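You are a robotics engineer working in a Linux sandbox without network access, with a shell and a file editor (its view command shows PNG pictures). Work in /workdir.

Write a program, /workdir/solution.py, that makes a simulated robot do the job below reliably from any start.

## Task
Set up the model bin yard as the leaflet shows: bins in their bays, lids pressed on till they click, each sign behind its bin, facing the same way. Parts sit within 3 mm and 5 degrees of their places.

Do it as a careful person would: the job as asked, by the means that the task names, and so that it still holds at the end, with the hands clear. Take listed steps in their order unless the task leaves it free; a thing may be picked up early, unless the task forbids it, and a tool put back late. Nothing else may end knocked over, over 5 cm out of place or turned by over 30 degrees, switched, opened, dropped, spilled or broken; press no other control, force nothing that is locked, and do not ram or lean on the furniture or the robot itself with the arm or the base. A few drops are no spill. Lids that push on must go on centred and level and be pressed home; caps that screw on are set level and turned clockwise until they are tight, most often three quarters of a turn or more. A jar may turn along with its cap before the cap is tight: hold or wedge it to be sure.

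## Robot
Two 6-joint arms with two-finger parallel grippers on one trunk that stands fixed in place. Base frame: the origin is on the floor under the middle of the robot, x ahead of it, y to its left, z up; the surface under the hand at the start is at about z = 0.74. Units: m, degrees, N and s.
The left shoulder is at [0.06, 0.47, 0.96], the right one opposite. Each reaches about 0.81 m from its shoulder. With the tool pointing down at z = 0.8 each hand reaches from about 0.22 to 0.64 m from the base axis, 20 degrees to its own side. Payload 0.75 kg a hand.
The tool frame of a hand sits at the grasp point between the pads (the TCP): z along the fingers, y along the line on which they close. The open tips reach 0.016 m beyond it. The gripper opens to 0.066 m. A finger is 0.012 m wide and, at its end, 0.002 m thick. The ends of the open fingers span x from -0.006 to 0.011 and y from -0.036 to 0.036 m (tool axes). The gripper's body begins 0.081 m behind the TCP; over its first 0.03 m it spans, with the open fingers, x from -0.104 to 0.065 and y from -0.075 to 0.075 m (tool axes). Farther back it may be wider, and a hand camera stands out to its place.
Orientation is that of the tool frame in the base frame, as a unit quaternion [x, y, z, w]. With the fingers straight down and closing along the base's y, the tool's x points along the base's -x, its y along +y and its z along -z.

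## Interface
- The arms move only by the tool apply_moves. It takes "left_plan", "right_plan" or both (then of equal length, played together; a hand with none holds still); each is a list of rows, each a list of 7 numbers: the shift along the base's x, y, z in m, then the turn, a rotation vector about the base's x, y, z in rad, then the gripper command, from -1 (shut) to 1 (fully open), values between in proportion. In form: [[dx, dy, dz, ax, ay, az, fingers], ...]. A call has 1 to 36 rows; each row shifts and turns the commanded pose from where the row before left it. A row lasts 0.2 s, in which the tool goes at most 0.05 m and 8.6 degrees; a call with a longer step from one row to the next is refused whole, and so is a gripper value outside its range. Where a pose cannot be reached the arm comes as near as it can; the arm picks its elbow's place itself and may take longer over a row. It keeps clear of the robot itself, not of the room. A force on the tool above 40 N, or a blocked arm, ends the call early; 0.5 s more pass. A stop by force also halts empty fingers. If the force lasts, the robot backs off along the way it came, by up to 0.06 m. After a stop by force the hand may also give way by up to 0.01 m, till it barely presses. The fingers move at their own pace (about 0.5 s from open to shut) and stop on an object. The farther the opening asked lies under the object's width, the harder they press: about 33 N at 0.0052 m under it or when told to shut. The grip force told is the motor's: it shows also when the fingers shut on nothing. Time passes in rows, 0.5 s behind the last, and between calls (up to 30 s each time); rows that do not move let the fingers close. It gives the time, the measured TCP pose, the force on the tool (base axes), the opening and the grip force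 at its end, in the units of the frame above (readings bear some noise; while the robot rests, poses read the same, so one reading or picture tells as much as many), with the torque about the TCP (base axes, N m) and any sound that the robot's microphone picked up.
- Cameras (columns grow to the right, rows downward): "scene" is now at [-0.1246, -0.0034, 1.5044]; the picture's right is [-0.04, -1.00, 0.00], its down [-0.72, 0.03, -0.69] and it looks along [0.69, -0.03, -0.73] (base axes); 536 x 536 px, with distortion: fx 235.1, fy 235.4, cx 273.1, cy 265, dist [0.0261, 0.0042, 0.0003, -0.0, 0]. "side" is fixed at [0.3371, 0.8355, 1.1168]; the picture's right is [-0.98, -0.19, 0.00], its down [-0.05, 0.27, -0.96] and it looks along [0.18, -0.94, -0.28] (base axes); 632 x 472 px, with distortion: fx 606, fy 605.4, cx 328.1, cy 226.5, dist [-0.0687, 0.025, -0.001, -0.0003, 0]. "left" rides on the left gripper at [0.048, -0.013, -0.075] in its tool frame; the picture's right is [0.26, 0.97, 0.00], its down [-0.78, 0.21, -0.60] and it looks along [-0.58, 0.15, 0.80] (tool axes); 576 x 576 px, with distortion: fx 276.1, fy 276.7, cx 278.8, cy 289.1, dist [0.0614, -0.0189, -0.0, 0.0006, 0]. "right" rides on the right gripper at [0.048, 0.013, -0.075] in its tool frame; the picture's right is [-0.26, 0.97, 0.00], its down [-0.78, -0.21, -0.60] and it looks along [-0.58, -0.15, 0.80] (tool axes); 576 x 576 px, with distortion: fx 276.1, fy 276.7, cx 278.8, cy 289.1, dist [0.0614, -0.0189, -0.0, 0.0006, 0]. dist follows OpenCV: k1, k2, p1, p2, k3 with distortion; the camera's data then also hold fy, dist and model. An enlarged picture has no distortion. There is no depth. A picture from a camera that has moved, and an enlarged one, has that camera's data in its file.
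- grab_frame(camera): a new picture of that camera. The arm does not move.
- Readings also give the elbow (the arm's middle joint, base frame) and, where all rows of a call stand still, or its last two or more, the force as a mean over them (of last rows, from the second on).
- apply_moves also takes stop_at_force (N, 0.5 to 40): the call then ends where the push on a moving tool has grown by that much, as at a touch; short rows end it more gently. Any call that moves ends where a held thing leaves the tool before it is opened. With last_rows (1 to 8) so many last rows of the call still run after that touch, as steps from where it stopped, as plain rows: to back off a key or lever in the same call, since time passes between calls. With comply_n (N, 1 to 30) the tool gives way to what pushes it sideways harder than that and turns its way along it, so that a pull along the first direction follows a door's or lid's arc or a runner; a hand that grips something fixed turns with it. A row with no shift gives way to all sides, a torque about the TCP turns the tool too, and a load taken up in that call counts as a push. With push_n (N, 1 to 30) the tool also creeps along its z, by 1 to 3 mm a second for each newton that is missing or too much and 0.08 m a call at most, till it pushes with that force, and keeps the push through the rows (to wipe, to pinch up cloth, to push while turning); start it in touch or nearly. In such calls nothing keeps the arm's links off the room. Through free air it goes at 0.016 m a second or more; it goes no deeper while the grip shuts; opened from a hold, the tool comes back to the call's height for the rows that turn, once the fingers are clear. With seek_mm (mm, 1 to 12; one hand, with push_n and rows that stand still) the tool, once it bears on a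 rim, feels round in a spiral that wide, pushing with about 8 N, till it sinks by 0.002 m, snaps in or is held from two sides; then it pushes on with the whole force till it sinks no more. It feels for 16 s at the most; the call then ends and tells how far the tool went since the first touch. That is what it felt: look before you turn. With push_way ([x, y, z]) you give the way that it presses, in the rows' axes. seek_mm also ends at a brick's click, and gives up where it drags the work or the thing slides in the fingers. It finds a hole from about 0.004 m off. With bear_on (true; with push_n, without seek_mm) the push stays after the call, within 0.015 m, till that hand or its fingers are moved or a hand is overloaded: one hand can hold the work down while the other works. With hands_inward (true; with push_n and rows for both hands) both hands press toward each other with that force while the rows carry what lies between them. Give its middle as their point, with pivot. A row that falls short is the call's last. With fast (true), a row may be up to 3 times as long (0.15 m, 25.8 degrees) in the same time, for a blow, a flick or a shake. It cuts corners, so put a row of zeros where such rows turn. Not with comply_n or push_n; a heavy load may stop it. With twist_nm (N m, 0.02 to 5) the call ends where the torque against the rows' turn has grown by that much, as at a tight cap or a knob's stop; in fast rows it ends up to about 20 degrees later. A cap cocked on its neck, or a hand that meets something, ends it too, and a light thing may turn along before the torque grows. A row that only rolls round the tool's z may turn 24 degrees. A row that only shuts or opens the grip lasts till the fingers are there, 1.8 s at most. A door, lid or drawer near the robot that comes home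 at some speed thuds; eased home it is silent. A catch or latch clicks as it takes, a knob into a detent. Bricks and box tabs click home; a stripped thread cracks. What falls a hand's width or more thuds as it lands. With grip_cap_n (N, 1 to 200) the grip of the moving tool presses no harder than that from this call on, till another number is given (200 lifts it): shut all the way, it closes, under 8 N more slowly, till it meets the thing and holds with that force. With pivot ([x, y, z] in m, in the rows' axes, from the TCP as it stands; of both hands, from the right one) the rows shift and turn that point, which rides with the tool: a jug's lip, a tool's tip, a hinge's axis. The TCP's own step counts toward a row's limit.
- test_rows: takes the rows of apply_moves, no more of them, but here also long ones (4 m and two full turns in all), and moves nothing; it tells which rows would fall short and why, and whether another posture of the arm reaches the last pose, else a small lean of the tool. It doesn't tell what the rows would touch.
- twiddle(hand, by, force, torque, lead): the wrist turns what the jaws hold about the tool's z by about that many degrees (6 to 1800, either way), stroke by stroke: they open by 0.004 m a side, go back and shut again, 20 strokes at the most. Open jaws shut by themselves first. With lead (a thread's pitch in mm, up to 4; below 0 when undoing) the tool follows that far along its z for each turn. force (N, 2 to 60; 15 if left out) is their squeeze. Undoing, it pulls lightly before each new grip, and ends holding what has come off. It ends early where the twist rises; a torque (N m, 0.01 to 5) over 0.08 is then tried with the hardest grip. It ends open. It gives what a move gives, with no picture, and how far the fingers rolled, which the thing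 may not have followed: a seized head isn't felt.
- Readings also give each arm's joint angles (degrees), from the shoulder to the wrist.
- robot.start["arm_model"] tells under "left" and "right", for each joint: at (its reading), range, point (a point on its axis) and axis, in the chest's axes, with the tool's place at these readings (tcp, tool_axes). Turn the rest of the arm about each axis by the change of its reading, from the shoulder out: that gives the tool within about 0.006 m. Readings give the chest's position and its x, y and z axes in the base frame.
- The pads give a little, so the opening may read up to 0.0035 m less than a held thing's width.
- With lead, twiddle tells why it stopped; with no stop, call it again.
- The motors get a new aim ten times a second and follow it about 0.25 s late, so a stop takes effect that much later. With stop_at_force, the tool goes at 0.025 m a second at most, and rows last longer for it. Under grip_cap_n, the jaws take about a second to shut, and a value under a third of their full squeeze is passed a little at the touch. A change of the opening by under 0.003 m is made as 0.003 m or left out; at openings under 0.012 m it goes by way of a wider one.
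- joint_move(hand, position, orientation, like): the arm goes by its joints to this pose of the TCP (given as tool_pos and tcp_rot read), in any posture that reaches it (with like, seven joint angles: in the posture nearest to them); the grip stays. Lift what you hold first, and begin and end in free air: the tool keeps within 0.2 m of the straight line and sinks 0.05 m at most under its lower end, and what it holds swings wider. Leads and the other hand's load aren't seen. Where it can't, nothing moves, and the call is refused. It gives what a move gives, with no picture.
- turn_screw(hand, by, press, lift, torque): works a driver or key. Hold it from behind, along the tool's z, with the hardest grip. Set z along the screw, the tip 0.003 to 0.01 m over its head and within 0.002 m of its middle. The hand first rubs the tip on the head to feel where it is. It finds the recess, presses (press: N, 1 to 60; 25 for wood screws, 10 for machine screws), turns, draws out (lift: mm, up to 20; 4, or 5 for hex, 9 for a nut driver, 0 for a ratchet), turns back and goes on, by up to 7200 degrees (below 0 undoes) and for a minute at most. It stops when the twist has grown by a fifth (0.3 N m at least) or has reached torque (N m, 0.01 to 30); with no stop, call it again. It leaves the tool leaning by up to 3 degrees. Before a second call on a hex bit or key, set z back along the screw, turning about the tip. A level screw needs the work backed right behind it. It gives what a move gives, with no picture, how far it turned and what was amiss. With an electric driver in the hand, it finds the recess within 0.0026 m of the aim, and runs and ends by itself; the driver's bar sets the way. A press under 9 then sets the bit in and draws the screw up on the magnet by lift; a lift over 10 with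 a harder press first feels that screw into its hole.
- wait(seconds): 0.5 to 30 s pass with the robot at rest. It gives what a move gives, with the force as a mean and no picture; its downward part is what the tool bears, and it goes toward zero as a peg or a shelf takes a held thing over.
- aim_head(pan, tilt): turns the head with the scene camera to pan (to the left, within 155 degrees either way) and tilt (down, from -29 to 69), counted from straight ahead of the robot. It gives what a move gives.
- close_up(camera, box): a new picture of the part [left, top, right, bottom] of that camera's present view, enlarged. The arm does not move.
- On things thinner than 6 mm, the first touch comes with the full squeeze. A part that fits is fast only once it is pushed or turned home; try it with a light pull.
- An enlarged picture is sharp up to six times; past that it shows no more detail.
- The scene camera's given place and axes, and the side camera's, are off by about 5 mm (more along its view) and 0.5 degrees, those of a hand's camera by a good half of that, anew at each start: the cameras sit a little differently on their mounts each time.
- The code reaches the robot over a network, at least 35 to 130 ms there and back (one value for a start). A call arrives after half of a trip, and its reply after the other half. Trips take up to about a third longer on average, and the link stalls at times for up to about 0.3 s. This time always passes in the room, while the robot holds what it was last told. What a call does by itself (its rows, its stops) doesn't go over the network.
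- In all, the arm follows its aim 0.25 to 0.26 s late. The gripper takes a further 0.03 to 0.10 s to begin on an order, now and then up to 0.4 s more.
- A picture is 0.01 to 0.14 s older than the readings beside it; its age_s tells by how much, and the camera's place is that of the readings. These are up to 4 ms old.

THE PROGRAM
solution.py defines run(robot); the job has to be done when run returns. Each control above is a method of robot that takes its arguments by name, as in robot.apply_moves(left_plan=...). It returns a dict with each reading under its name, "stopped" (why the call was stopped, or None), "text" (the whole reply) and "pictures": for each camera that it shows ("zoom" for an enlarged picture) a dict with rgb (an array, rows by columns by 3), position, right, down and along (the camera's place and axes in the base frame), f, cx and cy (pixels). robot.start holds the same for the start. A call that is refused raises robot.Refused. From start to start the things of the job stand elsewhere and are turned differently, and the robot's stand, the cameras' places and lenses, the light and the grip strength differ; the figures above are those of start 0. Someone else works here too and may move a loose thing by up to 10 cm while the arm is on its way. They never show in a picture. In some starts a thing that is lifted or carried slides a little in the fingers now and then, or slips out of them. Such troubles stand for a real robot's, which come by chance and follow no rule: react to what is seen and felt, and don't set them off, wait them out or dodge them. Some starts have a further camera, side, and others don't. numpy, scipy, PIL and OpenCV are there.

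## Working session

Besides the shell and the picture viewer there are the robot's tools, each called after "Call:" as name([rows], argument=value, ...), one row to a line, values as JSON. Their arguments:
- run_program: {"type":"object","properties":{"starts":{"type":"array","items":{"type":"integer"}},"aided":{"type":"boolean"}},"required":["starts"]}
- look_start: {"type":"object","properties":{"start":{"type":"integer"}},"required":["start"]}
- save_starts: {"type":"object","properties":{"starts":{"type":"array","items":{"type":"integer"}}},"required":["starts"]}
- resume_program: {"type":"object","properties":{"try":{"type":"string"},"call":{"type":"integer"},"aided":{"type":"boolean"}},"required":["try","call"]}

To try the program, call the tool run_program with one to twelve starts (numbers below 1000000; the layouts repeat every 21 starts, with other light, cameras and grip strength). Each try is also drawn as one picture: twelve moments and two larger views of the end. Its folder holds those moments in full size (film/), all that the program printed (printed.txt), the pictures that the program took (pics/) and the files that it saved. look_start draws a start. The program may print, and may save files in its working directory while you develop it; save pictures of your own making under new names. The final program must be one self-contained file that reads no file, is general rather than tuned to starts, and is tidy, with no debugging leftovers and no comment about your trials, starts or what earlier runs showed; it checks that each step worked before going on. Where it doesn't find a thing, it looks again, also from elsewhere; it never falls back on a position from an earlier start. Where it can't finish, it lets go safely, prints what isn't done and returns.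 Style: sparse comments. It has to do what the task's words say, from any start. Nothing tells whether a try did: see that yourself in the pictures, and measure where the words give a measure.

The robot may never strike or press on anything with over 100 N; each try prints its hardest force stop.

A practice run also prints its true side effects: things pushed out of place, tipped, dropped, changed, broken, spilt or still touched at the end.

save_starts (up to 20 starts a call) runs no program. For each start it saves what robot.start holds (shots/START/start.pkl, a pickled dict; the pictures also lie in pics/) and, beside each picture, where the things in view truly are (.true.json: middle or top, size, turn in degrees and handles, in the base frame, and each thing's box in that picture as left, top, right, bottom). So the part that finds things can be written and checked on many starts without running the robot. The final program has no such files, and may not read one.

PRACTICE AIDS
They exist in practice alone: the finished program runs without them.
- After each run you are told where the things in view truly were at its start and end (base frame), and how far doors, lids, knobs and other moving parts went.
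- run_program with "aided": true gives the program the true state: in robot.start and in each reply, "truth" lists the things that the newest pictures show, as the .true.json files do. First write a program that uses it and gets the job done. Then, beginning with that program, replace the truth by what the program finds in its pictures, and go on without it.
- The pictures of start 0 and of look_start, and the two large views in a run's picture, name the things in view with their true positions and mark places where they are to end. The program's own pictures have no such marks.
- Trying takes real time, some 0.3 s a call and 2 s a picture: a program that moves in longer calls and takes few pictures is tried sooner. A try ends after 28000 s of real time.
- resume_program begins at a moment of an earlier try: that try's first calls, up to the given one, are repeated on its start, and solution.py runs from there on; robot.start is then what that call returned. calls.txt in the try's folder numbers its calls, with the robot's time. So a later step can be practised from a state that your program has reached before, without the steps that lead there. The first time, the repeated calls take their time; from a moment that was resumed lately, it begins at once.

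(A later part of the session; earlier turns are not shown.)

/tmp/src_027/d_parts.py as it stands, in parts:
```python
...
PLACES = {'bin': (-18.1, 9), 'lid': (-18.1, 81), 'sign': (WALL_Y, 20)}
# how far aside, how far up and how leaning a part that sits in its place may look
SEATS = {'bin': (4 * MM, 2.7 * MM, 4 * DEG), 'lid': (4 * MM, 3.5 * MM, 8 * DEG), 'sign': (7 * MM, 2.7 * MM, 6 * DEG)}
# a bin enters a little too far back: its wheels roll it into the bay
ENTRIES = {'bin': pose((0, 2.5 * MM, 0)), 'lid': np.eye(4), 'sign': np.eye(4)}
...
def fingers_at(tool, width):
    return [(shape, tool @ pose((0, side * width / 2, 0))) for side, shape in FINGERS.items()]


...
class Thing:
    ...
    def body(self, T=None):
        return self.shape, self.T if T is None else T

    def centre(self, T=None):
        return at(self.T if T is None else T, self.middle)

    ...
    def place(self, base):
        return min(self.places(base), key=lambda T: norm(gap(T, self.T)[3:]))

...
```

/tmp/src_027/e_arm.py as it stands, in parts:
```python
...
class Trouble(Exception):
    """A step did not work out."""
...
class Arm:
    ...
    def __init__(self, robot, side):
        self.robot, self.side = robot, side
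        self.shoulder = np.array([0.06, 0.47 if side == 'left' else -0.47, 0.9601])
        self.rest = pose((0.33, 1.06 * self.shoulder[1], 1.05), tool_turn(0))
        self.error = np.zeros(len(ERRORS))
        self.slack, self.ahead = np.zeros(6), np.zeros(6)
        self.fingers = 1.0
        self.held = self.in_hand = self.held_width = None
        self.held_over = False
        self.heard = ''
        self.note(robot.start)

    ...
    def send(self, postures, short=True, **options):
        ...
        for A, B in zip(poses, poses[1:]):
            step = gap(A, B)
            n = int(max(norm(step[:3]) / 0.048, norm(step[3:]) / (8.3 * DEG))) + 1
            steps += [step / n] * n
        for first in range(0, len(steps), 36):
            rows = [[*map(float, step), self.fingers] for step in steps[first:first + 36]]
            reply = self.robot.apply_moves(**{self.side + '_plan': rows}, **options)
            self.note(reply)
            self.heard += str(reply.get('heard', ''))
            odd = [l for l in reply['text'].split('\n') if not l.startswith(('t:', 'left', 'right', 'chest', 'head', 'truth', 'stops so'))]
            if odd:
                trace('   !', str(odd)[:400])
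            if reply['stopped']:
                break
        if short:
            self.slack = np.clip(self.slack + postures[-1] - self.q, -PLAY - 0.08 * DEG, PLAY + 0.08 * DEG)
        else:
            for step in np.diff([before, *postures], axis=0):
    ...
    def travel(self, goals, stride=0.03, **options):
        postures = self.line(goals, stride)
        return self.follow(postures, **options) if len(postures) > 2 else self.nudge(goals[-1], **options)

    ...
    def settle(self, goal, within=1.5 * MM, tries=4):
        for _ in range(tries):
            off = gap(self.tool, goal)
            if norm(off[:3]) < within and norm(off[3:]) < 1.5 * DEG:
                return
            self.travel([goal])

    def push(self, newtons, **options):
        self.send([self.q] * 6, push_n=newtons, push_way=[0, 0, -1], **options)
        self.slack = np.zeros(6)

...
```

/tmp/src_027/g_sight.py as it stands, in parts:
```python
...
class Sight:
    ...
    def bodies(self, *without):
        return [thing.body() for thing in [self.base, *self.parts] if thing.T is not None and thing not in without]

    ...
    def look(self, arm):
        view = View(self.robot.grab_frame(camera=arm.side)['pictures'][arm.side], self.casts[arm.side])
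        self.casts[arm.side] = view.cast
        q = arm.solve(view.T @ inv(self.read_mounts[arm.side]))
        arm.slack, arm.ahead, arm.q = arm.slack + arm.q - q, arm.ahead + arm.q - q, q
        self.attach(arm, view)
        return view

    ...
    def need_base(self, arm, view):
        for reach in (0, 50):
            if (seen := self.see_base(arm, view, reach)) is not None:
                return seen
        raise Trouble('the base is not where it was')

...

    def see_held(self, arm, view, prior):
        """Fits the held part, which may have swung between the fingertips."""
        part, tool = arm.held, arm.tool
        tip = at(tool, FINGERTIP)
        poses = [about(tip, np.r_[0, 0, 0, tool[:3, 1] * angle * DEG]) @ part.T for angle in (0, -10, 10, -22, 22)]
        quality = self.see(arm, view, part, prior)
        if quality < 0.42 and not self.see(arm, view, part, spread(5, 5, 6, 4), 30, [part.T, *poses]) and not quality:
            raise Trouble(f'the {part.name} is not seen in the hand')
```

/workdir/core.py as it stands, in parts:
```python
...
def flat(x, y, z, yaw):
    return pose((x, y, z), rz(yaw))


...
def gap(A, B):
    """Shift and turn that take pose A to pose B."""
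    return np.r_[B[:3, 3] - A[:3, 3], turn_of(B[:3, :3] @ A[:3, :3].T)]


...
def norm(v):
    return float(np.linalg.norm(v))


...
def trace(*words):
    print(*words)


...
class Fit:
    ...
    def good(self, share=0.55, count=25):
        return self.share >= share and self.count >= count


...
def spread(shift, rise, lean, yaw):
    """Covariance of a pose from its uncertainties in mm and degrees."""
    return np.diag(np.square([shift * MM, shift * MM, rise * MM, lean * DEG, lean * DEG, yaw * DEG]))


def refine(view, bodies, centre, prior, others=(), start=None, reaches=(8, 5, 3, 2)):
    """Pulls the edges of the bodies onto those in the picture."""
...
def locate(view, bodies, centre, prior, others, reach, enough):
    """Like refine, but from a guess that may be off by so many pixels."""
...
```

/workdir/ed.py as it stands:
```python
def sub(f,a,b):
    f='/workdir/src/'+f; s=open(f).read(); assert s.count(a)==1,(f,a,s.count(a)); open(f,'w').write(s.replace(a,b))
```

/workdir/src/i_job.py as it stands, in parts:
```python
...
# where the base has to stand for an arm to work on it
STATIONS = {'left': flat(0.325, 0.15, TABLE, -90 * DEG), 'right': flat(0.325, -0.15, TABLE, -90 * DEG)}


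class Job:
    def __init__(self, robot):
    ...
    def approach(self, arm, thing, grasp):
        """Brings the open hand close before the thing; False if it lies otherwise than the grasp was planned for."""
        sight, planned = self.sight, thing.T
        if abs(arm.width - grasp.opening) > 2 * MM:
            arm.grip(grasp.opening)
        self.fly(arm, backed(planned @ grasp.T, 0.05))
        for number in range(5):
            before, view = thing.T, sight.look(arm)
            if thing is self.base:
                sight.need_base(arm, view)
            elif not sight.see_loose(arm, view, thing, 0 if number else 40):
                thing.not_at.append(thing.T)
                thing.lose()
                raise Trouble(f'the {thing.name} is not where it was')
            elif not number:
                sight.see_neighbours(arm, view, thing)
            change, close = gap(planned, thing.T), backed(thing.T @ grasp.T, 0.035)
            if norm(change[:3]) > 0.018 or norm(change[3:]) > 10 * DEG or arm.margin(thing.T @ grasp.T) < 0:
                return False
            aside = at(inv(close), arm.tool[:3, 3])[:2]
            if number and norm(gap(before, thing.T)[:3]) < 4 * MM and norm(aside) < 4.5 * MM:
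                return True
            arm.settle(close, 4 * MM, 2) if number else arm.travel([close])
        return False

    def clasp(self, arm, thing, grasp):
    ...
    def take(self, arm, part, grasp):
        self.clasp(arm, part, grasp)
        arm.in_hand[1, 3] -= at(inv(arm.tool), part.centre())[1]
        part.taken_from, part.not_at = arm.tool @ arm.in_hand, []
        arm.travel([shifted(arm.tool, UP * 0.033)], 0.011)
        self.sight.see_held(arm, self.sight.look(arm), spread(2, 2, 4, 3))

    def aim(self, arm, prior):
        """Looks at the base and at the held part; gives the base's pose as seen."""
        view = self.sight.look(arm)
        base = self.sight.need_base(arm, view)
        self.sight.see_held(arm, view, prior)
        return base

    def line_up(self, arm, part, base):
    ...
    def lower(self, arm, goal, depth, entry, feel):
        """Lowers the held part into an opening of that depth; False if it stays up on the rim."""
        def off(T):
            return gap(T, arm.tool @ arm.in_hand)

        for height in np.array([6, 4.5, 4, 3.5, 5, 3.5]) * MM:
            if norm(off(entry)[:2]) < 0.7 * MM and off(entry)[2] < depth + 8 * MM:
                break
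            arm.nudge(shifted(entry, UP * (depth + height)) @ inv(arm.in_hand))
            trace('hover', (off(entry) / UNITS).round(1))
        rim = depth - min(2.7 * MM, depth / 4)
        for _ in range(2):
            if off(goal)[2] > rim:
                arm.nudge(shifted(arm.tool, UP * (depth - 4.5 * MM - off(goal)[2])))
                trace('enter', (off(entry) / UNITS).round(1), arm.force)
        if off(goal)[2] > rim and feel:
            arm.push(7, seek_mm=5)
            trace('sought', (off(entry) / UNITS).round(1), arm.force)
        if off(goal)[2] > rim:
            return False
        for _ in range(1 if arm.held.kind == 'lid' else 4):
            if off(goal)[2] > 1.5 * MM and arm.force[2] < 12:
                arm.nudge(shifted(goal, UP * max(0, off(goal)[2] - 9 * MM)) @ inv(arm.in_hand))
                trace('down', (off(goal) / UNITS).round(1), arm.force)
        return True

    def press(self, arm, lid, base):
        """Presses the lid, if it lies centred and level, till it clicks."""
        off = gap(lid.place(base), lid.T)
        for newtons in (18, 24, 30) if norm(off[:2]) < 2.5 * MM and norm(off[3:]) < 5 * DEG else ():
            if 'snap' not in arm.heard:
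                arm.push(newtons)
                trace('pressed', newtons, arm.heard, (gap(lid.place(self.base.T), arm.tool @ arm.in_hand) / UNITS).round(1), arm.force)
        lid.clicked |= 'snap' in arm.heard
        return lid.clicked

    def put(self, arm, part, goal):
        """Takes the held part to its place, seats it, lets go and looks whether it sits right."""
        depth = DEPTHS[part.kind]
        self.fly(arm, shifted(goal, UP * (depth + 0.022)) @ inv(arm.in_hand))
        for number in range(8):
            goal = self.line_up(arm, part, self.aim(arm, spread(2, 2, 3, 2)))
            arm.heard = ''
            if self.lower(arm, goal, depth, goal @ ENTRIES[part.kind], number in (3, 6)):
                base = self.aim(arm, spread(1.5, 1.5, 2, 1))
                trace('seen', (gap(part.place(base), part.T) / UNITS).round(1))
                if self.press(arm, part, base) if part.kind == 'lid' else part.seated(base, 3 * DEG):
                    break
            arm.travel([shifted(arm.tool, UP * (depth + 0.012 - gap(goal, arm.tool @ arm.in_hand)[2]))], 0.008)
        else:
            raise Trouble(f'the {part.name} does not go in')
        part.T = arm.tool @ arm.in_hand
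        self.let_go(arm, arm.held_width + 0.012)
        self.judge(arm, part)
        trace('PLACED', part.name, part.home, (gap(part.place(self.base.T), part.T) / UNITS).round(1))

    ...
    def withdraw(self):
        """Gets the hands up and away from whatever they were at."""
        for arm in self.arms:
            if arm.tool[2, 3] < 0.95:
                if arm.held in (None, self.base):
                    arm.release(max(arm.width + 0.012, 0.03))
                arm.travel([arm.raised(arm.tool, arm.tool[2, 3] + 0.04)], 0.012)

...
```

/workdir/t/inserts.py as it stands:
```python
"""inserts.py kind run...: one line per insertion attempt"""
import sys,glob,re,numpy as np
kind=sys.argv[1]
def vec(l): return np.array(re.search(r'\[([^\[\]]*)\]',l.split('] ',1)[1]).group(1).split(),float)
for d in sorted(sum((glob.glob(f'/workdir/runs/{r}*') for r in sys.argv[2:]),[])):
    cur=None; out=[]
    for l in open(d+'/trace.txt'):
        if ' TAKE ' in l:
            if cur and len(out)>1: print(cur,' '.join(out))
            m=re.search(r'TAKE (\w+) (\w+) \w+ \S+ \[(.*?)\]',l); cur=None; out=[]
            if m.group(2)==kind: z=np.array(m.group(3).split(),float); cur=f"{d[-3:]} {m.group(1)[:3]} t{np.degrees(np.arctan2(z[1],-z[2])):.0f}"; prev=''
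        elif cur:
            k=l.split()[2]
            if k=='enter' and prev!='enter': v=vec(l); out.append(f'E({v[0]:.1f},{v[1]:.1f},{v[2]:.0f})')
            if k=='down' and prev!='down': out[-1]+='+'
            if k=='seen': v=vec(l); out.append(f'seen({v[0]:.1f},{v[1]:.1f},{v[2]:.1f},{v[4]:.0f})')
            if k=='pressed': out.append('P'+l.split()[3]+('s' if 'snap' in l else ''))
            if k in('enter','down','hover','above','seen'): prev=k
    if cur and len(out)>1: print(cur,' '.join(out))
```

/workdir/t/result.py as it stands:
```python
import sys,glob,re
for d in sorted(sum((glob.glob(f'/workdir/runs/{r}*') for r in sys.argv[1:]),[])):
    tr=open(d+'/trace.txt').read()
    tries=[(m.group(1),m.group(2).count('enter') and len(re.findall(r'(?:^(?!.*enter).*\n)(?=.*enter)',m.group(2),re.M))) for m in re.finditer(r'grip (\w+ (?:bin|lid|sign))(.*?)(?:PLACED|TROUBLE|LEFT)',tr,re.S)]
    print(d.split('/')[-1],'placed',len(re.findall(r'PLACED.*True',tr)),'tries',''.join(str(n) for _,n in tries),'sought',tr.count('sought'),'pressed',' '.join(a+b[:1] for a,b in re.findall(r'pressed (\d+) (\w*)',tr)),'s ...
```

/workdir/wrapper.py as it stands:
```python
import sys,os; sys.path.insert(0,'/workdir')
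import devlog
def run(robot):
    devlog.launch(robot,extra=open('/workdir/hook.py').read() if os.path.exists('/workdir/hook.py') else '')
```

```bash
cd /workdir && cp -r src /tmp/src_028 && ./py - <<'EOF'
from ed import sub
sub('e_arm.py', """        self.held_over = False
        self.heard = ''
""", """        self.held_over = False
""")
sub('e_arm.py', """            self.heard += str(reply.get('heard', ''))
""", """            if self.held and self.held.kind == 'lid' and 'snap' in str(reply.get('heard')):
                self.held.clicked = True
""")
sub('d_parts.py', """# how far aside, how far up and how leaning a part that sits in its place may look
SEATS = {'bin': (4 * MM, 2.7 * MM, 4 * DEG), 'lid': (4 * MM, 3.5 * MM, 8 * DEG), 'sign': (7 * MM, 2.7 * MM, 6 * DEG)}
""", """# how far aside, how far up and how leaning a part that sits in its place may look
SEATS = {'bin': (4 * MM, 2.7 * MM, 4 * DEG), 'lid': (6 * MM, 7 * MM, 12 * DEG), 'sign': (7 * MM, 2.7 * MM, 6 * DEG)}
""")
sub('g_sight.py', """    def see_held(self, arm, view, prior):
""", """    def unmoved(self, arm, view, prior):
        \"\"\"Whether the held part's pose as known fits the picture about as well as any other.\"\"\"
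        part = arm.held
        others = self.bodies(part) + fingers_at(arm.tool, arm.width)
        known = refine(view, [part.body()], part.centre(), spread(0.1, 0.1, 0.1, 0.1), others, reaches=(2,))
        best = locate(view, [part.body()], part.centre(), prior, others, 0, 0.6)
        trace('   unmoved', round(known.share, 2), round(best.share, 2), (best.step / UNITS).round(1))
        return known.good(0.5) and best.share < known.share + 0.18

    def see_held(self, arm, view, prior):
""")
sub('i_job.py', """            arm.settle(close, 4 * MM, 2) if number else arm.travel([close])
        return False
""", """            arm.settle(close, 4 * MM, 2) if number else arm.travel([close])
        raise Trouble(f'the hand does not settle before the {thing.name}')
""")
sub('i_job.py', """        part.taken_from, part.not_at = arm.tool @ arm.in_hand, []
""", """        part.taken_from, part.not_at, part.clicked = arm.tool @ arm.in_hand, [], False
""")
sub('i_job.py', """        view = self.sight.look(arm)
        base = self.sight.need_base(arm, view)
        self.sight.see_held(arm, view, prior)
        return base
""", """        view, part = self.sight.look(arm), arm.held
        base = self.sight.need_base(arm, view)
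        # close over its bin, a lid's edges are easily mixed up with the bin's
        blurred = part.kind == 'lid' and gap(part.place(base), part.T)[2] < 0.021
        if not (blurred and self.sight.unmoved(arm, view, prior)):
            self.sight.see_held(arm, view, prior)
        return base
""")
sub('i_job.py', """        for height in np.array([6, 4.5, 4, 3.5, 5, 3.5]) * MM:
            if norm(off(entry)[:2]) < 0.7 * MM and off(entry)[2] < depth + 8 * MM:
                break
""", """        def on_rim():
            return off(goal)[2] > depth - min(2.7 * MM, depth / 4) and not arm.held.clicked

        for height in np.array([6, 4.5, 4, 3.5, 5, 3.5]) * MM:
            if arm.force[2] > BLOCKED or (norm(off(entry)[:2]) < 0.7 * MM and off(entry)[2] < depth + 8 * MM):
                break
""")
sub('i_job.py', """        rim = depth - min(2.7 * MM, depth / 4)
        for _ in range(2):
            if off(goal)[2] > rim:
""", """        for _ in range(2):
            if on_rim() and arm.force[2] < BLOCKED:
""")
sub('i_job.py', """        if off(goal)[2] > rim and feel:
""", """        if on_rim() and feel:
""")
sub('i_job.py', """        if off(goal)[2] > rim:
            return False
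""", """        if on_rim():
            return False
""")
sub('i_job.py', """            if 'snap' not in arm.heard:
                arm.push(newtons)
                trace('pressed', newtons, arm.heard, (gap""", """            if not lid.clicked:
                arm.push(newtons)
                trace('pressed', newtons, 'snap' * lid.clicked, (gap""")
sub('i_job.py', """        lid.clicked |= 'snap' in arm.heard
""", "")
sub('i_job.py', """            arm.heard = ''
""", "")
sub('i_job.py', """                if arm.held in (None, self.base):
""", """                if arm.held in (None, self.base) or arm.held.clicked:
""")
sub('i_job.py', """'right': flat(0.325, -0.15, TABLE, -90 * DEG)}
""", """'right': flat(0.325, -0.15, TABLE, -90 * DEG)}
# upward force in N at which a part surely bears on something
BLOCKED = 20
""")
EOF
grep -n "heard" src/*.py; sed -n '/def lower/,/def judge/p' src/i_job.py; cat final.py
```

```text
src/e_arm.py:99:            if self.held and self.held.kind == 'lid' and 'snap' in str(reply.get('heard')):
    def lower(self, arm, goal, depth, entry, feel):
        """Lowers the held part into an opening of that depth; False if it stays up on the rim."""
        def off(T):
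            return gap(T, arm.tool @ arm.in_hand)

        def on_rim():
            return off(goal)[2] > depth - min(2.7 * MM, depth / 4) and not arm.held.clicked

        for height in np.array([6, 4.5, 4, 3.5, 5, 3.5]) * MM:
            if arm.force[2] > BLOCKED or (norm(off(entry)[:2]) < 0.7 * MM and off(entry)[2] < depth + 8 * MM):
                break
            arm.nudge(shifted(entry, UP * (depth + height)) @ inv(arm.in_hand))
            trace('hover', (off(entry) / UNITS).round(1))
        for _ in range(2):
            if on_rim() and arm.force[2] < BLOCKED:
                arm.nudge(shifted(arm.tool, UP * (depth - 4.5 * MM - off(goal)[2])))
                trace('enter', (off(entry) / UNITS).round(1), arm.force)
        if on_rim() and feel:
            arm.push(7, seek_mm=5)
            trace('sought', (off(entry) / UNITS).round(1), arm.force)
        if on_rim():
            return False
        for _ in range(1 if arm.held.kind == 'lid' else 4):
            if off(goal)[2] > 1.5 * MM and arm.force[2] < 12:
                arm.nudge(shifted(goal, UP * max(0, off(goal)[2] - 9 * MM)) @ inv(arm.in_hand))
                trace('down', (off(goal) / UNITS).round(1), arm.force)
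        return True

    def press(self, arm, lid, base):
        """Presses the lid, if it lies centred and level, till it clicks."""
        off = gap(lid.place(base), lid.T)
        for newtons in (18, 24, 30) if norm(off[:2]) < 2.5 * MM and norm(off[3:]) < 5 * DEG else ():
            if not lid.clicked:
                arm.push(newtons)
                trace('pressed', newtons, 'snap' * lid.clicked, (gap(lid.place(self.base.T), arm.tool @ arm.in_hand) / UNITS).round(1), arm.force)
        return lid.clicked

    def put(self, arm, part, goal):
        """Takes the held part to its place, seats it, lets go and looks whether it sits right."""
        depth = DEPTHS[part.kind]
        self.fly(arm, shifted(goal, UP * (depth + 0.022)) @ inv(arm.in_hand))
        for number in range(8):
            goal = self.line_up(arm, part, self.aim(arm, spread(2, 2, 3, 2)))
            if self.lower(arm, goal, depth, goal @ ENTRIES[part.kind], number in (3, 6)):
                base = self.aim(arm, spread(1.5, 1.5, 2, 1))
                trace('seen', (gap(part.place(base), part.T) / UNITS).round(1))
                if self.press(arm, part, base) if part.kind == 'lid' else part.seated(base, 3 * DEG):
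                    break
            arm.travel([shifted(arm.tool, UP * (depth + 0.012 - gap(goal, arm.tool @ arm.in_hand)[2]))], 0.008)
        else:
            raise Trouble(f'the {part.name} does not go in')
        part.T = arm.tool @ arm.in_hand
        self.let_go(arm, arm.held_width + 0.012)
        self.judge(arm, part)
        trace('PLACED', part.name, part.home, (gap(part.place(self.base.T), part.T) / UNITS).round(1))

    def judge(self, arm, part):
"""Builds the self-contained solution.py from src/, without the debugging lines."""
import ast,glob,re
src=''.join(open(f).read() for f in sorted(glob.glob('/workdir/src/*.py')))
lines=src.split('\n'); drop=set()
def is_trace(n): return isinstance(n,ast.Expr) and isinstance(n.value,ast.Call) and getattr(n.value.func,'id','')=='trace'
for n in ast.walk(ast.parse(src)):
    if is_trace(n): drop|=set(range(n.lineno-1,n.end_lineno))
    elif isinstance(n,ast.FunctionDef) and n.name in('trace','miss'): drop|=set(range(n.lineno-3,n.end_lineno))
    elif isinstance(n,ast.Assign) and getattr(n.targets[0],'id','') in('odd','UNITS'): drop|=set(range(n.lineno-1,n.end_lineno))
    elif isinstance(n,ast.If) and all(map(is_trace,n.body)) and not n.orelse: drop|=set(range(n.lineno-1,n.end_lineno))
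out='\n'.join(l for i,l in enumerate(lines) if i not in drop)
assert not re.search(r'\b(trace|miss|odd|UNITS)\b',out), re.findall(r'.*\b(?:trace|miss|odd|UNITS)\b.*',out)
compile(out,'solution.py','exec')
open('/workdir/solution.py','w').write(out); print(len(out.split('\n')),'lines')
```

```bash
cd /workdir && ./py - <<'EOF'
from ed import sub
sub('i_job.py', """        part.taken_from, part.not_at, part.clicked = arm.tool @ arm.in_hand, [], False
""", """        part.taken_from, part.not_at = arm.tool @ arm.in_hand, []
""")
sub('i_job.py', """        blurred = part.kind == 'lid' and gap(part.place(base), part.T)[2] < 0.021
        if not (blurred and self.sight.unmoved(arm, view, prior)):
""", """        over_bin = part.kind == 'lid' and gap(part.place(base), part.T)[2] < 0.021
        if not (over_bin and self.sight.unmoved(arm, view, prior)):
""")
EOF
./py t/rep.py 028_start134 new 323 2>&1 | tail -3; awk '/TAKE red lid/{f=1} f{print}' /tmp/trace.txt | cut -c1-170 | tail -22; cmp solution.py wrapper.py && echo wrapper
```

```text
the base slipped out
call 319: apply_moves but log has grab_frame
[305]    red lid 0.97 154 0.89 [  3.5 -10.3   0.5   0.4   1.3  -1.3]
[305]     -> 
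[305]    blue lid 0.97 76 0.91 [  2.  -10.1   0.6   0.1   0.2  -1. ]
[305]     -> 
[305]    yellow lid 0.0 0 0.0 [0. 0. 0. 0. 0. 0.]
[305]    green lid 0.67 58 0.92 [  3.8 -10.5  -0.1  -0.    0.1  -1.1]
[305]     -> 
[307]    red lid 0.93 162 0.91 [ 0.3 -0.2 -0.4  0.1  0.6  0.1]
[307]     -> 
[310] grip red lid 0.0109 [-0.   0.9 -0.3  0.1  0.1 -0.3]
[312]    red lid 0.88 154 0.9 [-0.   0.2  0.7 -0.4 -1.  -0.1]
[312]     -> 
[314]   base right 1.0 260 [-0.6  0.6 -0.1 -0.   0.  -0.1]
[314]     ->  [-1.8 -0.1 -0.1  3.6  0.7 -3.6]
[314]    red lid 0.9 137 0.93 [ 0.1 -0.   0.1  0.1  0.3  0. ]
[314]     -> 
[316]   base right 0.99 244 [ 0.   0.1  0.2  0.   0.1 -0. ]
[316]     ->  [-1.8 -0.1 -0.1  3.6  0.7 -3.6]
[316]    unmoved 0.87 0.84 [ 0.9  0.4  1.5  2.2  1.3 -0.4]
[316] above [ 1.5 -1.9 12.  -0.3 -0.5 -0.1]
[317] hover [-1.1 -2.4  9.1 -2.2 -1.   0.4]
[318] hover [-0.7 -1.5 10.5 -2.4 -1.2  0.3]
wrapper
```

Call:
run_program(starts=[134,114,239,240,100,107,121,249])

```text
start 134: the program ran to its end; ended at 875 s after 592 calls; force stops 1, the hardest at 40 N; side effects: none; picture: runs/029_start134/film.png
truly, at the start (base frame, m): bin yard base middle [0.529, -0.143, 0.76], turned 20.0 degrees; blue model bin middle [0.648, 0.252, 0.786], turned 118.0 degrees; apple core sign middle [0.69, -0.352, 0.815], turned -90.0 degrees; yellow model bin middle [0.562, 0.257, 0.786], turned 156.0 degrees; cracked cup sign middle [0.63, -0.452, 0.815], turned -90.0 degrees; red model bin middle [0.656, 0.135, 0.786], turned 16.0 degrees; light bulb sign middle [0.63, -0.352, 0.815], turned -90.0 degrees; green model bin middle [0.538, 0.128, 0.786], turned -108.0 degrees; bottle sign middle [0.69, -0.452, 0.815], turned -90.0 degrees; blue bin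 lid middle [0.486, -0.452, 0.76], turned -90.0 degrees; yellow bin lid middle [0.573, -0.452, 0.76], turned -90.0 degrees; red bin lid middle [0.486, -0.352, 0.76], turned -90.0 degrees; green bin lid middle [0.565, -0.361, 0.76], turned -2.0 degrees; green two-by-four brick middle [0.451, 0.65, 0.752], turned 91.0 degrees; blue two-by-two brick middle [0.511, 0.633, 0.752], turned -92.0 degrees; lid and sign board middle [0.585, -0.402, 0.755], turned -90.0 degrees
truly, at the end (base frame, m): bin yard base middle [0.338, -0.128, 0.76], turned -90.0 degrees; blue model bin middle [0.324, -0.005, 0.787], turned -90.0 degrees; apple core sign middle [0.396, -0.005, 0.825], turned -90.0 degrees; yellow model bin middle [0.324, -0.087, 0.787], turned -91.0 degrees; cracked cup sign middle [0.396, -0.087, 0.825], turned -90.0 degrees; red model bin middle [0.325, -0.168, 0.787], turned -90.0 degrees; light bulb sign middle [0.396, -0.169, 0.825], turned -90.0 degrees; green model bin middle [0.326, -0.251, 0.787], turned -90.0 degrees; bottle sign middle [0.397, -0.251, 0.825], turned -89.0 degrees; blue bin lid middle [0.32, -0.005, 0.833], turned -90.0 degrees; yellow bin lid middle [0.32, -0.086, 0.833], turned -91.0 degrees; red bin lid middle [0.321, -0.168, 0.833], turned -90.0 degrees; green bin lid middle [0.322, -0.251, 0.833], turned -90.0 degrees; green two-by-four brick middle [0.451, 0.65, 0.752], turned 91.0 degrees; blue two-by-two brick middle [0.511, 0.633, 0.752], turned -92.0 degrees; lid and sign board middle [0.584, -0.402, 0.755], turned -90.0 degrees
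the base slipped out
the green bin is not where it was
the place of the yellow bin is out of reach
The bin yard is set up.

start 114: the program ran to its end; ended at 676 s after 457 calls; force stops 0; side effects: none; picture: runs/029_start114/film.png
truly, at the start (base frame, m): bin yard base middle [0.568, -0.035, 0.76], turned -88.0 degrees; blue model bin middle [0.645, 0.325, 0.786], turned -80.0 degrees; apple core sign middle [0.69, -0.302, 0.815], turned -90.0 degrees; yellow model bin middle [0.532, 0.316, 0.786], turned -168.0 degrees; cracked cup sign middle [0.63, -0.402, 0.815], turned -90.0 degrees; red model bin middle [0.644, 0.218, 0.786], turned 7.0 degrees; light bulb sign middle [0.63, -0.302, 0.815], turned -90.0 degrees; green model bin middle [0.545, 0.19, 0.786], turned -75.0 degrees; bottle sign middle [0.69, -0.402, 0.815], turned -90.0 degrees; blue bin lid middle [0.487, -0.402, 0.76], turned -90.0 degrees; yellow bin lid middle [0.574, -0.402, 0.76], turned -90.0 degrees; red bin lid middle [0.481, -0.287, 0.76], turned -40.0 degrees; green bin lid middle [0.574, -0.302, 0.76], turned -90.0 degrees; model bin board middle [0.587, 0.267, 0.744], turned -88.0 degrees; lid and sign board middle [0.585, -0.352, 0.755], turned -90.0 degrees
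truly, at the end (base frame, m): bin yard base middle [0.331, -0.142, 0.76], turned -92.0 degrees; blue model bin middle [0.32, -0.019, 0.787], turned -92.0 degrees; apple core sign middle [0.392, -0.021, 0.825], turned -92.0 degrees; yellow model bin middle [0.317, -0.101, 0.787], turned -92.0 degrees; cracked cup sign middle [0.39, -0.103, 0.825], turned -92.0 degrees; red model bin middle [0.316, -0.183, 0.787], turned -92.0 degrees; light bulb sign middle [0.388, -0.185, 0.825], turned -92.0 degrees; green model bin middle [0.313, -0.265, 0.787], turned -92.0 degrees; bottle sign middle [0.385, -0.267, 0.825], turned -92.0 degrees; blue bin lid middle [0.316, -0.019, 0.833], turned -92.0 degrees; yellow bin lid middle [0.313, -0.101, 0.833], turned -92.0 degrees; red bin lid middle [0.312, -0.183, 0.833], turned -91.0 degrees; green bin lid middle [0.309, -0.265, 0.833], turned -91.0 degrees; green two-by-four brick middle [0.451, 0.7, 0.752], turned 91.0 degrees; blue two-by-two brick middle [0.511, 0.683, 0.752], turned -92.0 degrees; lid and sign board middle [0.584, -0.352, 0.755], turned -90.0 degrees
the base is not where it was
The bin yard is set up.

start 239: the program ran to its end; ended at 766 s after 501 calls; force stops 0; side effects: none; picture: runs/029_start239/film.png
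truly, at the start (base frame, m): bin yard base middle [0.529, -0.143, 0.76], turned 20.0 degrees; blue model bin middle [0.648, 0.252, 0.786], turned 118.0 degrees; apple core sign middle [0.69, -0.352, 0.815], turned -90.0 degrees; yellow model bin middle [0.562, 0.257, 0.786], turned 156.0 degrees; cracked cup sign middle [0.63, -0.452, 0.815], turned -90.0 degrees; red model bin middle [0.656, 0.135, 0.786], turned 16.0 degrees; light bulb sign middle [0.63, -0.352, 0.815], turned -90.0 degrees; green model bin middle [0.538, 0.128, 0.786], turned -108.0 degrees; bottle sign middle [0.69, -0.452, 0.815], turned -90.0 degrees; blue bin lid middle [0.486, -0.452, 0.76], turned -90.0 degrees; yellow bin lid middle [0.573, -0.452, 0.76], turned -90.0 degrees; red bin lid middle [0.486, -0.352, 0.76], turned -90.0 degrees; green bin lid middle [0.565, -0.361, 0.76], turned -2.0 degrees; model bin board middle [0.596, 0.176, 0.744], turned -98.0 degrees; lid and sign board middle [0.585, -0.402, 0.755], turned -90.0 degrees
truly, at the end (base frame, m): bin yard base middle [0.335, -0.132, 0.76], turned -89.0 degrees; blue model bin middle [0.319, -0.008, 0.787], turned -89.0 degrees; apple core sign middle [0.391, -0.008, 0.825], turned -89.0 degrees; yellow model bin middle [0.321, -0.091, 0.787], turned -89.0 degrees; cracked cup sign middle [0.393, -0.089, 0.825], turned -89.0 degrees; red model bin middle [0.323, -0.172, 0.787], turned -89.0 degrees; light bulb sign middle [0.394, -0.172, 0.825], turned -89.0 degrees; green model bin middle [0.324, -0.254, 0.787], turned -89.0 degrees; bottle sign middle [0.396, -0.254, 0.825], turned -89.0 degrees; blue bin lid middle [0.315, -0.008, 0.833], turned -89.0 degrees; yellow bin lid middle [0.317, -0.091, 0.833],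 turned -89.0 degrees; red bin lid middle [0.319, -0.172, 0.833], turned -90.0 degrees; green bin lid middle [0.32, -0.254, 0.833], turned -87.0 degrees; green two-by-four brick middle [0.451, 0.65, 0.752], turned 91.0 degrees; blue two-by-two brick middle [0.511, 0.633, 0.752], turned -92.0 degrees; lid and sign board middle [0.585, -0.402, 0.755], turned -90.0 degrees
the yellow bin slipped out
The bin yard is set up.

start 240: the program ran to its end; ended at 652 s after 427 calls; force stops 0; side effects: none; picture: runs/029_start240/film.png
truly, at the start (base frame, m): bin yard base middle [0.568, -0.036, 0.76], turned -88.0 degrees; blue model bin middle [0.645, 0.324, 0.786], turned -80.0 degrees; apple core sign middle [0.69, -0.302, 0.815], turned -90.0 degrees; yellow model bin middle [0.532, 0.316, 0.786], turned -168.0 degrees; cracked cup sign middle [0.63, -0.402, 0.815], turned -90.0 degrees; red model bin middle [0.644, 0.218, 0.786], turned 7.0 degrees; light bulb sign middle [0.63, -0.302, 0.815], turned -90.0 degrees; green model bin middle [0.545, 0.189, 0.786], turned -75.0 degrees; bottle sign middle [0.69, -0.402, 0.815], turned -90.0 degrees; blue bin lid middle [0.486, -0.402, 0.76], turned -90.0 degrees; yellow bin lid middle [0.573, -0.402, 0.76], turned -90.0 degrees; red bin lid middle [0.481, -0.287, 0.76], turned -40.0 degrees; green bin lid middle [0.573, -0.302, 0.76], turned -90.0 degrees; model bin board middle [0.588, 0.267, 0.744], turned -88.0 degrees
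truly, at the end (base frame, m): bin yard base middle [0.327, -0.141, 0.76], turned -91.0 degrees; blue model bin middle [0.317, -0.017, 0.787], turned -91.0 degrees; apple core sign middle [0.388, -0.02, 0.825], turned -91.0 degrees; yellow model bin middle [0.314, -0.099, 0.787], turned -92.0 degrees; cracked cup sign middle [0.386, -0.101, 0.825], turned -91.0 degrees; red model bin middle [0.313, -0.181, 0.787], turned -91.0 degrees; light bulb sign middle [0.384, -0.183, 0.825], turned -91.0 degrees; green model bin middle [0.311, -0.263, 0.787], turned -92.0 degrees; bottle sign middle [0.383, -0.265, 0.825], turned -91.0 degrees; blue bin lid middle [0.313, -0.017, 0.833], turned -92.0 degrees; yellow bin lid middle [0.31, -0.099, 0.833], turned -91.0 degrees; red bin lid middle [0.309, -0.181, 0.833], turned -91.0 degrees; green bin lid middle [0.307, -0.263, 0.833], turned -91.0 degrees; green two-by-four brick middle [0.451, 0.7, 0.752], turned 91.0 degrees; blue two-by-two brick middle [0.511, 0.683, 0.752], turned -92.0 degrees; lid and sign board middle [0.585, -0.352, 0.755], turned -90.0 degrees
The bin yard is set up.

start 100: the program ran to its end; ended at 710 s after 483 calls; force stops 0; side effects: none; picture: runs/029_start100/film.png
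truly, at the start (base frame, m): bin yard base middle [0.528, 0.047, 0.76], turned -168.0 degrees; blue model bin middle [0.635, 0.415, 0.786], turned 111.0 degrees; apple core sign middle [0.69, -0.202, 0.815], turned -90.0 degrees; yellow model bin middle [0.534, 0.444, 0.786], turned 167.0 degrees; cracked cup sign middle [0.63, -0.302, 0.815], turned -90.0 degrees; red model bin middle [0.595, 0.308, 0.786], turned -18.0 degrees; light bulb sign middle [0.63, -0.202, 0.815], turned -90.0 degrees; green model bin middle [0.476, 0.341, 0.786], turned -67.0 degrees; bottle sign middle [0.69, -0.302, 0.815], turned -90.0 degrees; blue bin lid middle [0.487, -0.302, 0.76], turned -90.0 degrees; yellow bin lid middle [0.572, -0.321, 0.76], turned 68.0 degrees; red bin lid middle [0.472, -0.193, 0.76], turned 50.0 degrees; green bin lid middle [0.574, -0.202, 0.76], turned -90.0 degrees; model bin board middle [0.564, 0.376, 0.744], turned -113.0 degrees
truly, at the end (base frame, m): bin yard base middle [0.325, -0.137, 0.76], turned -89.0 degrees; blue model bin middle [0.311, -0.014, 0.787], turned -89.0 degrees; apple core sign middle [0.382, -0.014, 0.825], turned -88.0 degrees; yellow model bin middle [0.312, -0.095, 0.787], turned -89.0 degrees; cracked cup sign middle [0.383, -0.095, 0.825], turned -89.0 degrees; red model bin middle [0.313, -0.178, 0.787], turned -89.0 degrees; light bulb sign middle [0.384, -0.178, 0.825], turned -89.0 degrees; green model bin middle [0.313, -0.261, 0.787], turned -89.0 degrees; bottle sign middle [0.385, -0.26, 0.825], turned -89.0 degrees; blue bin lid middle [0.307, -0.014, 0.833], turned -90.0 degrees; yellow bin lid middle [0.308, -0.095, 0.833], turned 90.0 degrees; red bin lid middle [0.309, -0.178, 0.833], turned 91.0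 degrees; green bin lid middle [0.309, -0.261, 0.833], turned -89.0 degrees; model bin board middle [0.564, 0.376, 0.744], turned -112.0 degrees; green two-by-four brick middle [0.451, 0.8, 0.752], turned 91.0 degrees
The bin yard is set up.

start 107: the program ran to its end; ended at 681 s after 509 calls; force stops 0; side effects: none; picture: runs/029_start107/film.png
truly, at the start (base frame, m): bin yard base middle [0.499, 0.06, 0.76], turned -32.0 degrees; blue model bin middle [0.613, 0.43, 0.786], turned -69.0 degrees; apple core sign middle [0.688, -0.193, 0.815], turned -90.0 degrees; yellow model bin middle [0.51, 0.419, 0.786], turned 124.0 degrees; cracked cup sign middle [0.628, -0.293, 0.815], turned -90.0 degrees; red model bin middle [0.633, 0.325, 0.786], turned 18.0 degrees; light bulb sign middle [0.628, -0.193, 0.815], turned -90.0 degrees; green model bin middle [0.531, 0.296, 0.786], turned -87.0 degrees; bottle sign middle [0.688, -0.293, 0.815], turned -90.0 degrees; blue bin lid middle [0.484, -0.292, 0.76], turned -90.0 degrees; yellow bin lid middle [0.571, -0.292, 0.76], turned -90.0 degrees; red bin lid middle [0.485, -0.192, 0.76], turned -90.0 degrees; green bin lid middle [0.572, -0.192, 0.76], turned -90.0 degrees; lid and sign board middle [0.583, -0.243, 0.755], turned -90.0 degrees; model bin board middle [0.568, 0.362, 0.744], turned -77.0 degrees
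truly, at the end (base frame, m): bin yard base middle [0.335, -0.144, 0.76], turned -92.0 degrees; blue model bin middle [0.324, -0.021, 0.787], turned -92.0 degrees; apple core sign middle [0.397, -0.023, 0.825], turned -92.0 degrees; yellow model bin middle [0.322, -0.102, 0.787], turned -91.0 degrees; cracked cup sign middle [0.394, -0.104, 0.825], turned -92.0 degrees; red model bin middle [0.32, -0.184, 0.787], turned -92.0 degrees; light bulb sign middle [0.392, -0.186, 0.825], turned -92.0 degrees; green model bin middle [0.317, -0.266, 0.787], turned -92.0 degrees; bottle sign middle [0.389, -0.269, 0.825], turned -92.0 degrees; blue bin lid middle [0.32, -0.021, 0.833], turned -92.0 degrees; yellow bin lid middle [0.318, -0.101, 0.833], turned -92.0 degrees; red bin lid middle [0.316, -0.183, 0.833], turned -91.0 degrees; green bin lid middle [0.313, -0.265, 0.833], turned -92.0 degrees; model bin board middle [0.568, 0.362, 0.744], turned -77.0 degrees
The bin yard is set up.

start 121: the program ran to its end; ended at 751 s after 503 calls; force stops 0; side effects: none; picture: runs/029_start121/film.png
truly, at the start (base frame, m): bin yard base middle [0.528, 0.046, 0.76], turned -168.0 degrees; blue model bin middle [0.635, 0.415, 0.786], turned 111.0 degrees; apple core sign middle [0.69, -0.202, 0.815], turned -90.0 degrees; yellow model bin middle [0.534, 0.443, 0.786], turned 167.0 degrees; cracked cup sign middle [0.63, -0.302, 0.815], turned -90.0 degrees; red model bin middle [0.595, 0.307, 0.786], turned -18.0 degrees; light bulb sign middle [0.63, -0.202, 0.815], turned -90.0 degrees; green model bin middle [0.476, 0.34, 0.786], turned -67.0 degrees; bottle sign middle [0.69, -0.302, 0.815], turned -90.0 degrees; blue bin lid middle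 [0.486, -0.302, 0.76], turned -90.0 degrees; yellow bin lid middle [0.572, -0.321, 0.76], turned 68.0 degrees; red bin lid middle [0.472, -0.193, 0.76], turned 50.0 degrees; green bin lid middle [0.573, -0.202, 0.76], turned -90.0 degrees; lid and sign board middle [0.585, -0.252, 0.755], turned -90.0 degrees
truly, at the end (base frame, m): bin yard base middle [0.325, -0.142, 0.76], turned -90.0 degrees; blue model bin middle [0.311, -0.018, 0.787], turned -90.0 degrees; apple core sign middle [0.382, -0.018, 0.825], turned -89.0 degrees; yellow model bin middle [0.311, -0.1, 0.787], turned -90.0 degrees; cracked cup sign middle [0.382, -0.1, 0.825], turned -90.0 degrees; red model bin middle [0.311, -0.183, 0.787], turned -89.0 degrees; light bulb sign middle [0.383, -0.182, 0.825], turned -90.0 degrees; green model bin middle [0.311, -0.264, 0.787], turned -89.0 degrees; bottle sign middle [0.384, -0.264, 0.825], turned -89.0 degrees; blue bin lid middle [0.307, -0.018, 0.833], turned -90.0 degrees; yellow bin lid middle [0.307, -0.1, 0.833], turned 90.0 degrees; red bin lid middle [0.307, -0.183, 0.833], turned 90.0 degrees; green bin lid middle [0.307, -0.265, 0.833], turned -89.0 degrees; model bin board middle [0.564, 0.375, 0.744], turned -113.0 degrees; green two-by-four brick middle [0.451, 0.8, 0.752], turned 91.0 degrees
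the base slipped out
The bin yard is set up.

start 249: the program ran to its end; ended at 610 s after 416 calls; force stops 0; side effects: none; picture: runs/029_start249/film.png
truly, at the start (base frame, m): bin yard base middle [0.559, 0.053, 0.76], turned -81.0 degrees; blue model bin middle [0.624, 0.449, 0.786], turned -71.0 degrees; apple core sign middle [0.69, -0.202, 0.815], turned -90.0 degrees; yellow model bin middle [0.529, 0.425, 0.786], turned 40.0 degrees; cracked cup sign middle [0.63, -0.302, 0.815], turned -90.0 degrees; red model bin middle [0.627, 0.349, 0.786], turned -160.0 degrees; light bulb sign middle [0.63, -0.202, 0.815], turned -90.0 degrees; green model bin middle [0.538, 0.318, 0.786], turned -89.0 degrees; bottle sign middle [0.69, -0.302, 0.815], turned -90.0 degrees; blue bin lid middle [0.486, -0.302, 0.76], turned -90.0 degrees; yellow bin lid middle [0.573, -0.302, 0.76], turned -90.0 degrees; red bin lid middle [0.49, -0.219, 0.76], turned 171.0 degrees; green bin lid middle [0.573, -0.202, 0.76], turned -90.0 degrees
truly, at the end (base frame, m): bin yard base middle [0.327, -0.146, 0.76], turned -90.0 degrees; blue model bin middle [0.313, -0.023, 0.787], turned -89.0 degrees; apple core sign middle [0.385, -0.022, 0.825], turned -90.0 degrees; yellow model bin middle [0.313, -0.105, 0.787], turned -89.0 degrees; cracked cup sign middle [0.385, -0.104, 0.825], turned -90.0 degrees; red model bin middle [0.314, -0.187, 0.787], turned -90.0 degrees; light bulb sign middle [0.386, -0.186, 0.825], turned -90.0 degrees; green model bin middle [0.315, -0.269, 0.787], turned -90.0 degrees; bottle sign middle [0.387, -0.268, 0.825], turned -90.0 degrees; blue bin lid middle [0.309, -0.023, 0.833], turned -90.0 degrees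; yellow bin lid middle [0.309, -0.105, 0.833], turned -89.0 degrees; red bin lid middle [0.31, -0.187, 0.833], turned 91.0 degrees; green bin lid middle [0.311, -0.269, 0.833], turned -89.0 degrees; model bin board middle [0.577, 0.383, 0.744], turned -79.0 degrees; green two-by-four brick middle [0.451, 0.8, 0.752], turned 91.0 degrees
The bin yard is set up.
```

```bash
cd /workdir && ./py t/result.py 029 | cut -c1-330; ./py t/inserts.py lid 029 | cut -c1-200; grep -h "   !" runs/029_start134/trace.txt | cut -c1-200
```

```text
029_start100 placed 12 tries 211112211131 sought 0 pressed 18s 18s 18s 18s slides 3 ['[483 710s] cpu 100 MB 306']
029_start107 placed 12 tries 211161212112 sought 0 pressed 18s 18s 18s 18s slides 2 ['[509 681s] cpu 82 MB 306']
029_start114 placed 12 tries 111111112121 sought 0 pressed 18s 18s 18s 18s slides 3 ['[54 104s] TROUBLE the base is not where it was ', '[457 676s] cpu 97 MB 326']
029_start121 placed 12 tries 122111111112 sought 0 pressed 18s 18s 18s 18s slides 5 ['[67 121s] TROUBLE the base slipped out', '[503 751s] cpu 89 MB 306']
029_start134 placed 12 tries 7111111112111 sought 0 pressed 18s 18s 18s 18s slides 4 ['[25 50s] TROUBLE the base slipped out', '[89 144s] TROUBLE the green bin is not where it was ', '[189 283s] TROUBLE the place of the yellow bin is out of reach ', '[207 312s] LEFT yellow bin ', '[592 875s] cpu 128 MB 316']
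029_start239 placed 12 tries 1011111111111 sought 0 pressed 18s 18s 18s slides 6 ['[156 260s] TROUBLE the yellow bin slipped out ', '[501 766s] cpu 145 MB 312']
029_start240 placed 12 tries 111111111111 sought 0 pressed 18s 18s 18s 18s slides 3 ['[427 652s] cpu 85 MB 306']
029_start249 placed 12 tries 111111111111 sought 0 pressed 18s 18s 18 24s 18s slides 3 ['[416 610s] cpu 88 MB 304']
100 blu t0 E(0.0,-0.7,2)+ seen(1.6,0.9,1.9,-0) P18s
100 red t0 E(5.3,0.7,4) seen(7.1,0.5,3.1,-1) E(-0.4,0.1,2)+ seen(1.8,-0.2,1.7,0) P18s
100 yel t-0 E(-0.3,0.5,2)+ seen(2.1,1.5,2.2,-0) E(-1.0,-0.2,2)+ seen(0.9,0.8,2.2,0) P18s
100 gre t-20 E(0.0,0.9,0) seen(1.9,0.3,1.4,-0) P18s
107 blu t0 E(-1.3,0.3,4) seen(-2.7,2.4,4.5,0) E(0.4,0.5,3)+ seen(-0.8,2.8,2.9,-0) E(0.1,0.8,3)+ seen(-0.6,2.9,2.9,-0) E(0.6,0.6,3)+ seen(-0.3,2.5,2.9,-0) E(1.1,2.0,3)+ seen(0.2,3.3,2.9,-0) E(0.5,-1.2,
107 red t0 E(0.9,0.3,2)+ seen(-0.0,1.3,1.2,-0) P18s
107 yel t-15 E(0.8,-1.0,2)+ seen(1.8,2.9,2.4,-0) E(0.6,-1.4,2)+ seen(1.1,1.2,2.2,-0) P18s
107 gre t-15 E(-0.8,-2.0,2)+ seen(0.7,1.1,1.6,-0) P18s
114 blu t0 E(-0.3,-0.7,3)+ seen(2.0,0.1,2.5,-0) P18s
114 red t0 E(-0.5,0.9,2)+ seen(1.0,1.2,1.5,0) P18s
114 gre t-15 E(0.3,0.2,2)+ seen(2.1,0.1,2.0,-0) P18s
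114 yel t-20 E(-1.1,-1.7,2)+ seen(-0.2,-0.0,1.4,-0) P18s
121 blu t0 E(-0.2,-0.3,2)+ seen(-0.3,-1.0,1.8,-0) P18s
121 red t0 E(1.8,1.0,2)+ seen(0.7,0.5,2.3,-1) P18s
121 gre t-15 E(1.4,-0.4,3)+ seen(0.7,0.0,1.8,-1) P18s
121 yel t-0 E(0.6,1.9,3)+ seen(0.4,1.1,1.9,-0) P18s
134 red t0 E(0.5,-0.8,2)+ seen(1.6,-0.8,1.6,-0) P18s
134 blu t0 E(2.1,0.8,4)+ seen(0.9,-0.9,1.5,-0) P18s
134 gre t0 E(0.7,-0.2,2)+ seen(0.6,-1.0,1.6,-0) P18s
134 yel t20 E(-0.7,-0.5,2)+ seen(0.9,1.3,1.3,-0) P18s
239 red t0 E(2.3,0.4,2)+ seen(1.2,1.0,1.1,-0)
239 blu t0 E(0.3,0.6,2)+ seen(2.0,1.2,1.6,-0) P18s
239 gre t0 E(0.8,-0.2,2)+ seen(2.1,0.9,2.1,-0) P18s
239 yel t-20 E(-0.3,0.6,2)+ seen(0.2,1.0,1.6,-0) P18s
240 blu t0 E(0.7,3.2,5)+ seen(1.7,1.1,2.2,-0) P18s
240 red t0 E(0.5,-0.5,2)+ seen(1.4,0.7,1.4,-0) P18s
240 gre t-15 E(1.2,1.2,2)+ seen(0.7,-0.0,1.7,-0) P18s
240 yel t-20 E(-0.6,1.0,2)+ seen(-0.2,1.0,1.5,-0) P18s
249 blu t0 E(1.0,-0.5,2)+ seen(0.3,0.4,2.2,0) P18s
249 red t0 E(0.4,-0.1,2)+ seen(0.0,1.5,1.6,-0) P18s
249 gre t-15 E(0.3,0.7,2) seen(0.7,2.3,2.2,0) P18 P24s
249 yel t-15 E(0.9,-0.1,3)+ seen(1.3,1.8,2.6,-0) P18s
[25 50s]    ! ['stopped in row 1 (right hand): the held thing left the tool; the commanded pose is now the measured one']
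[53 94s]    ! ['stopped in row 5 (left hand): the force on the tool passed its limit at 40 N (the readings are from after the stop); the commanded pose is now the measured one']
[365 566s]    ! ['heard: snap']
[399 615s]    ! ['heard: snap']
[428 657s]    ! ['heard: snap']
[455 696s]    ! ['heard: snap']
```

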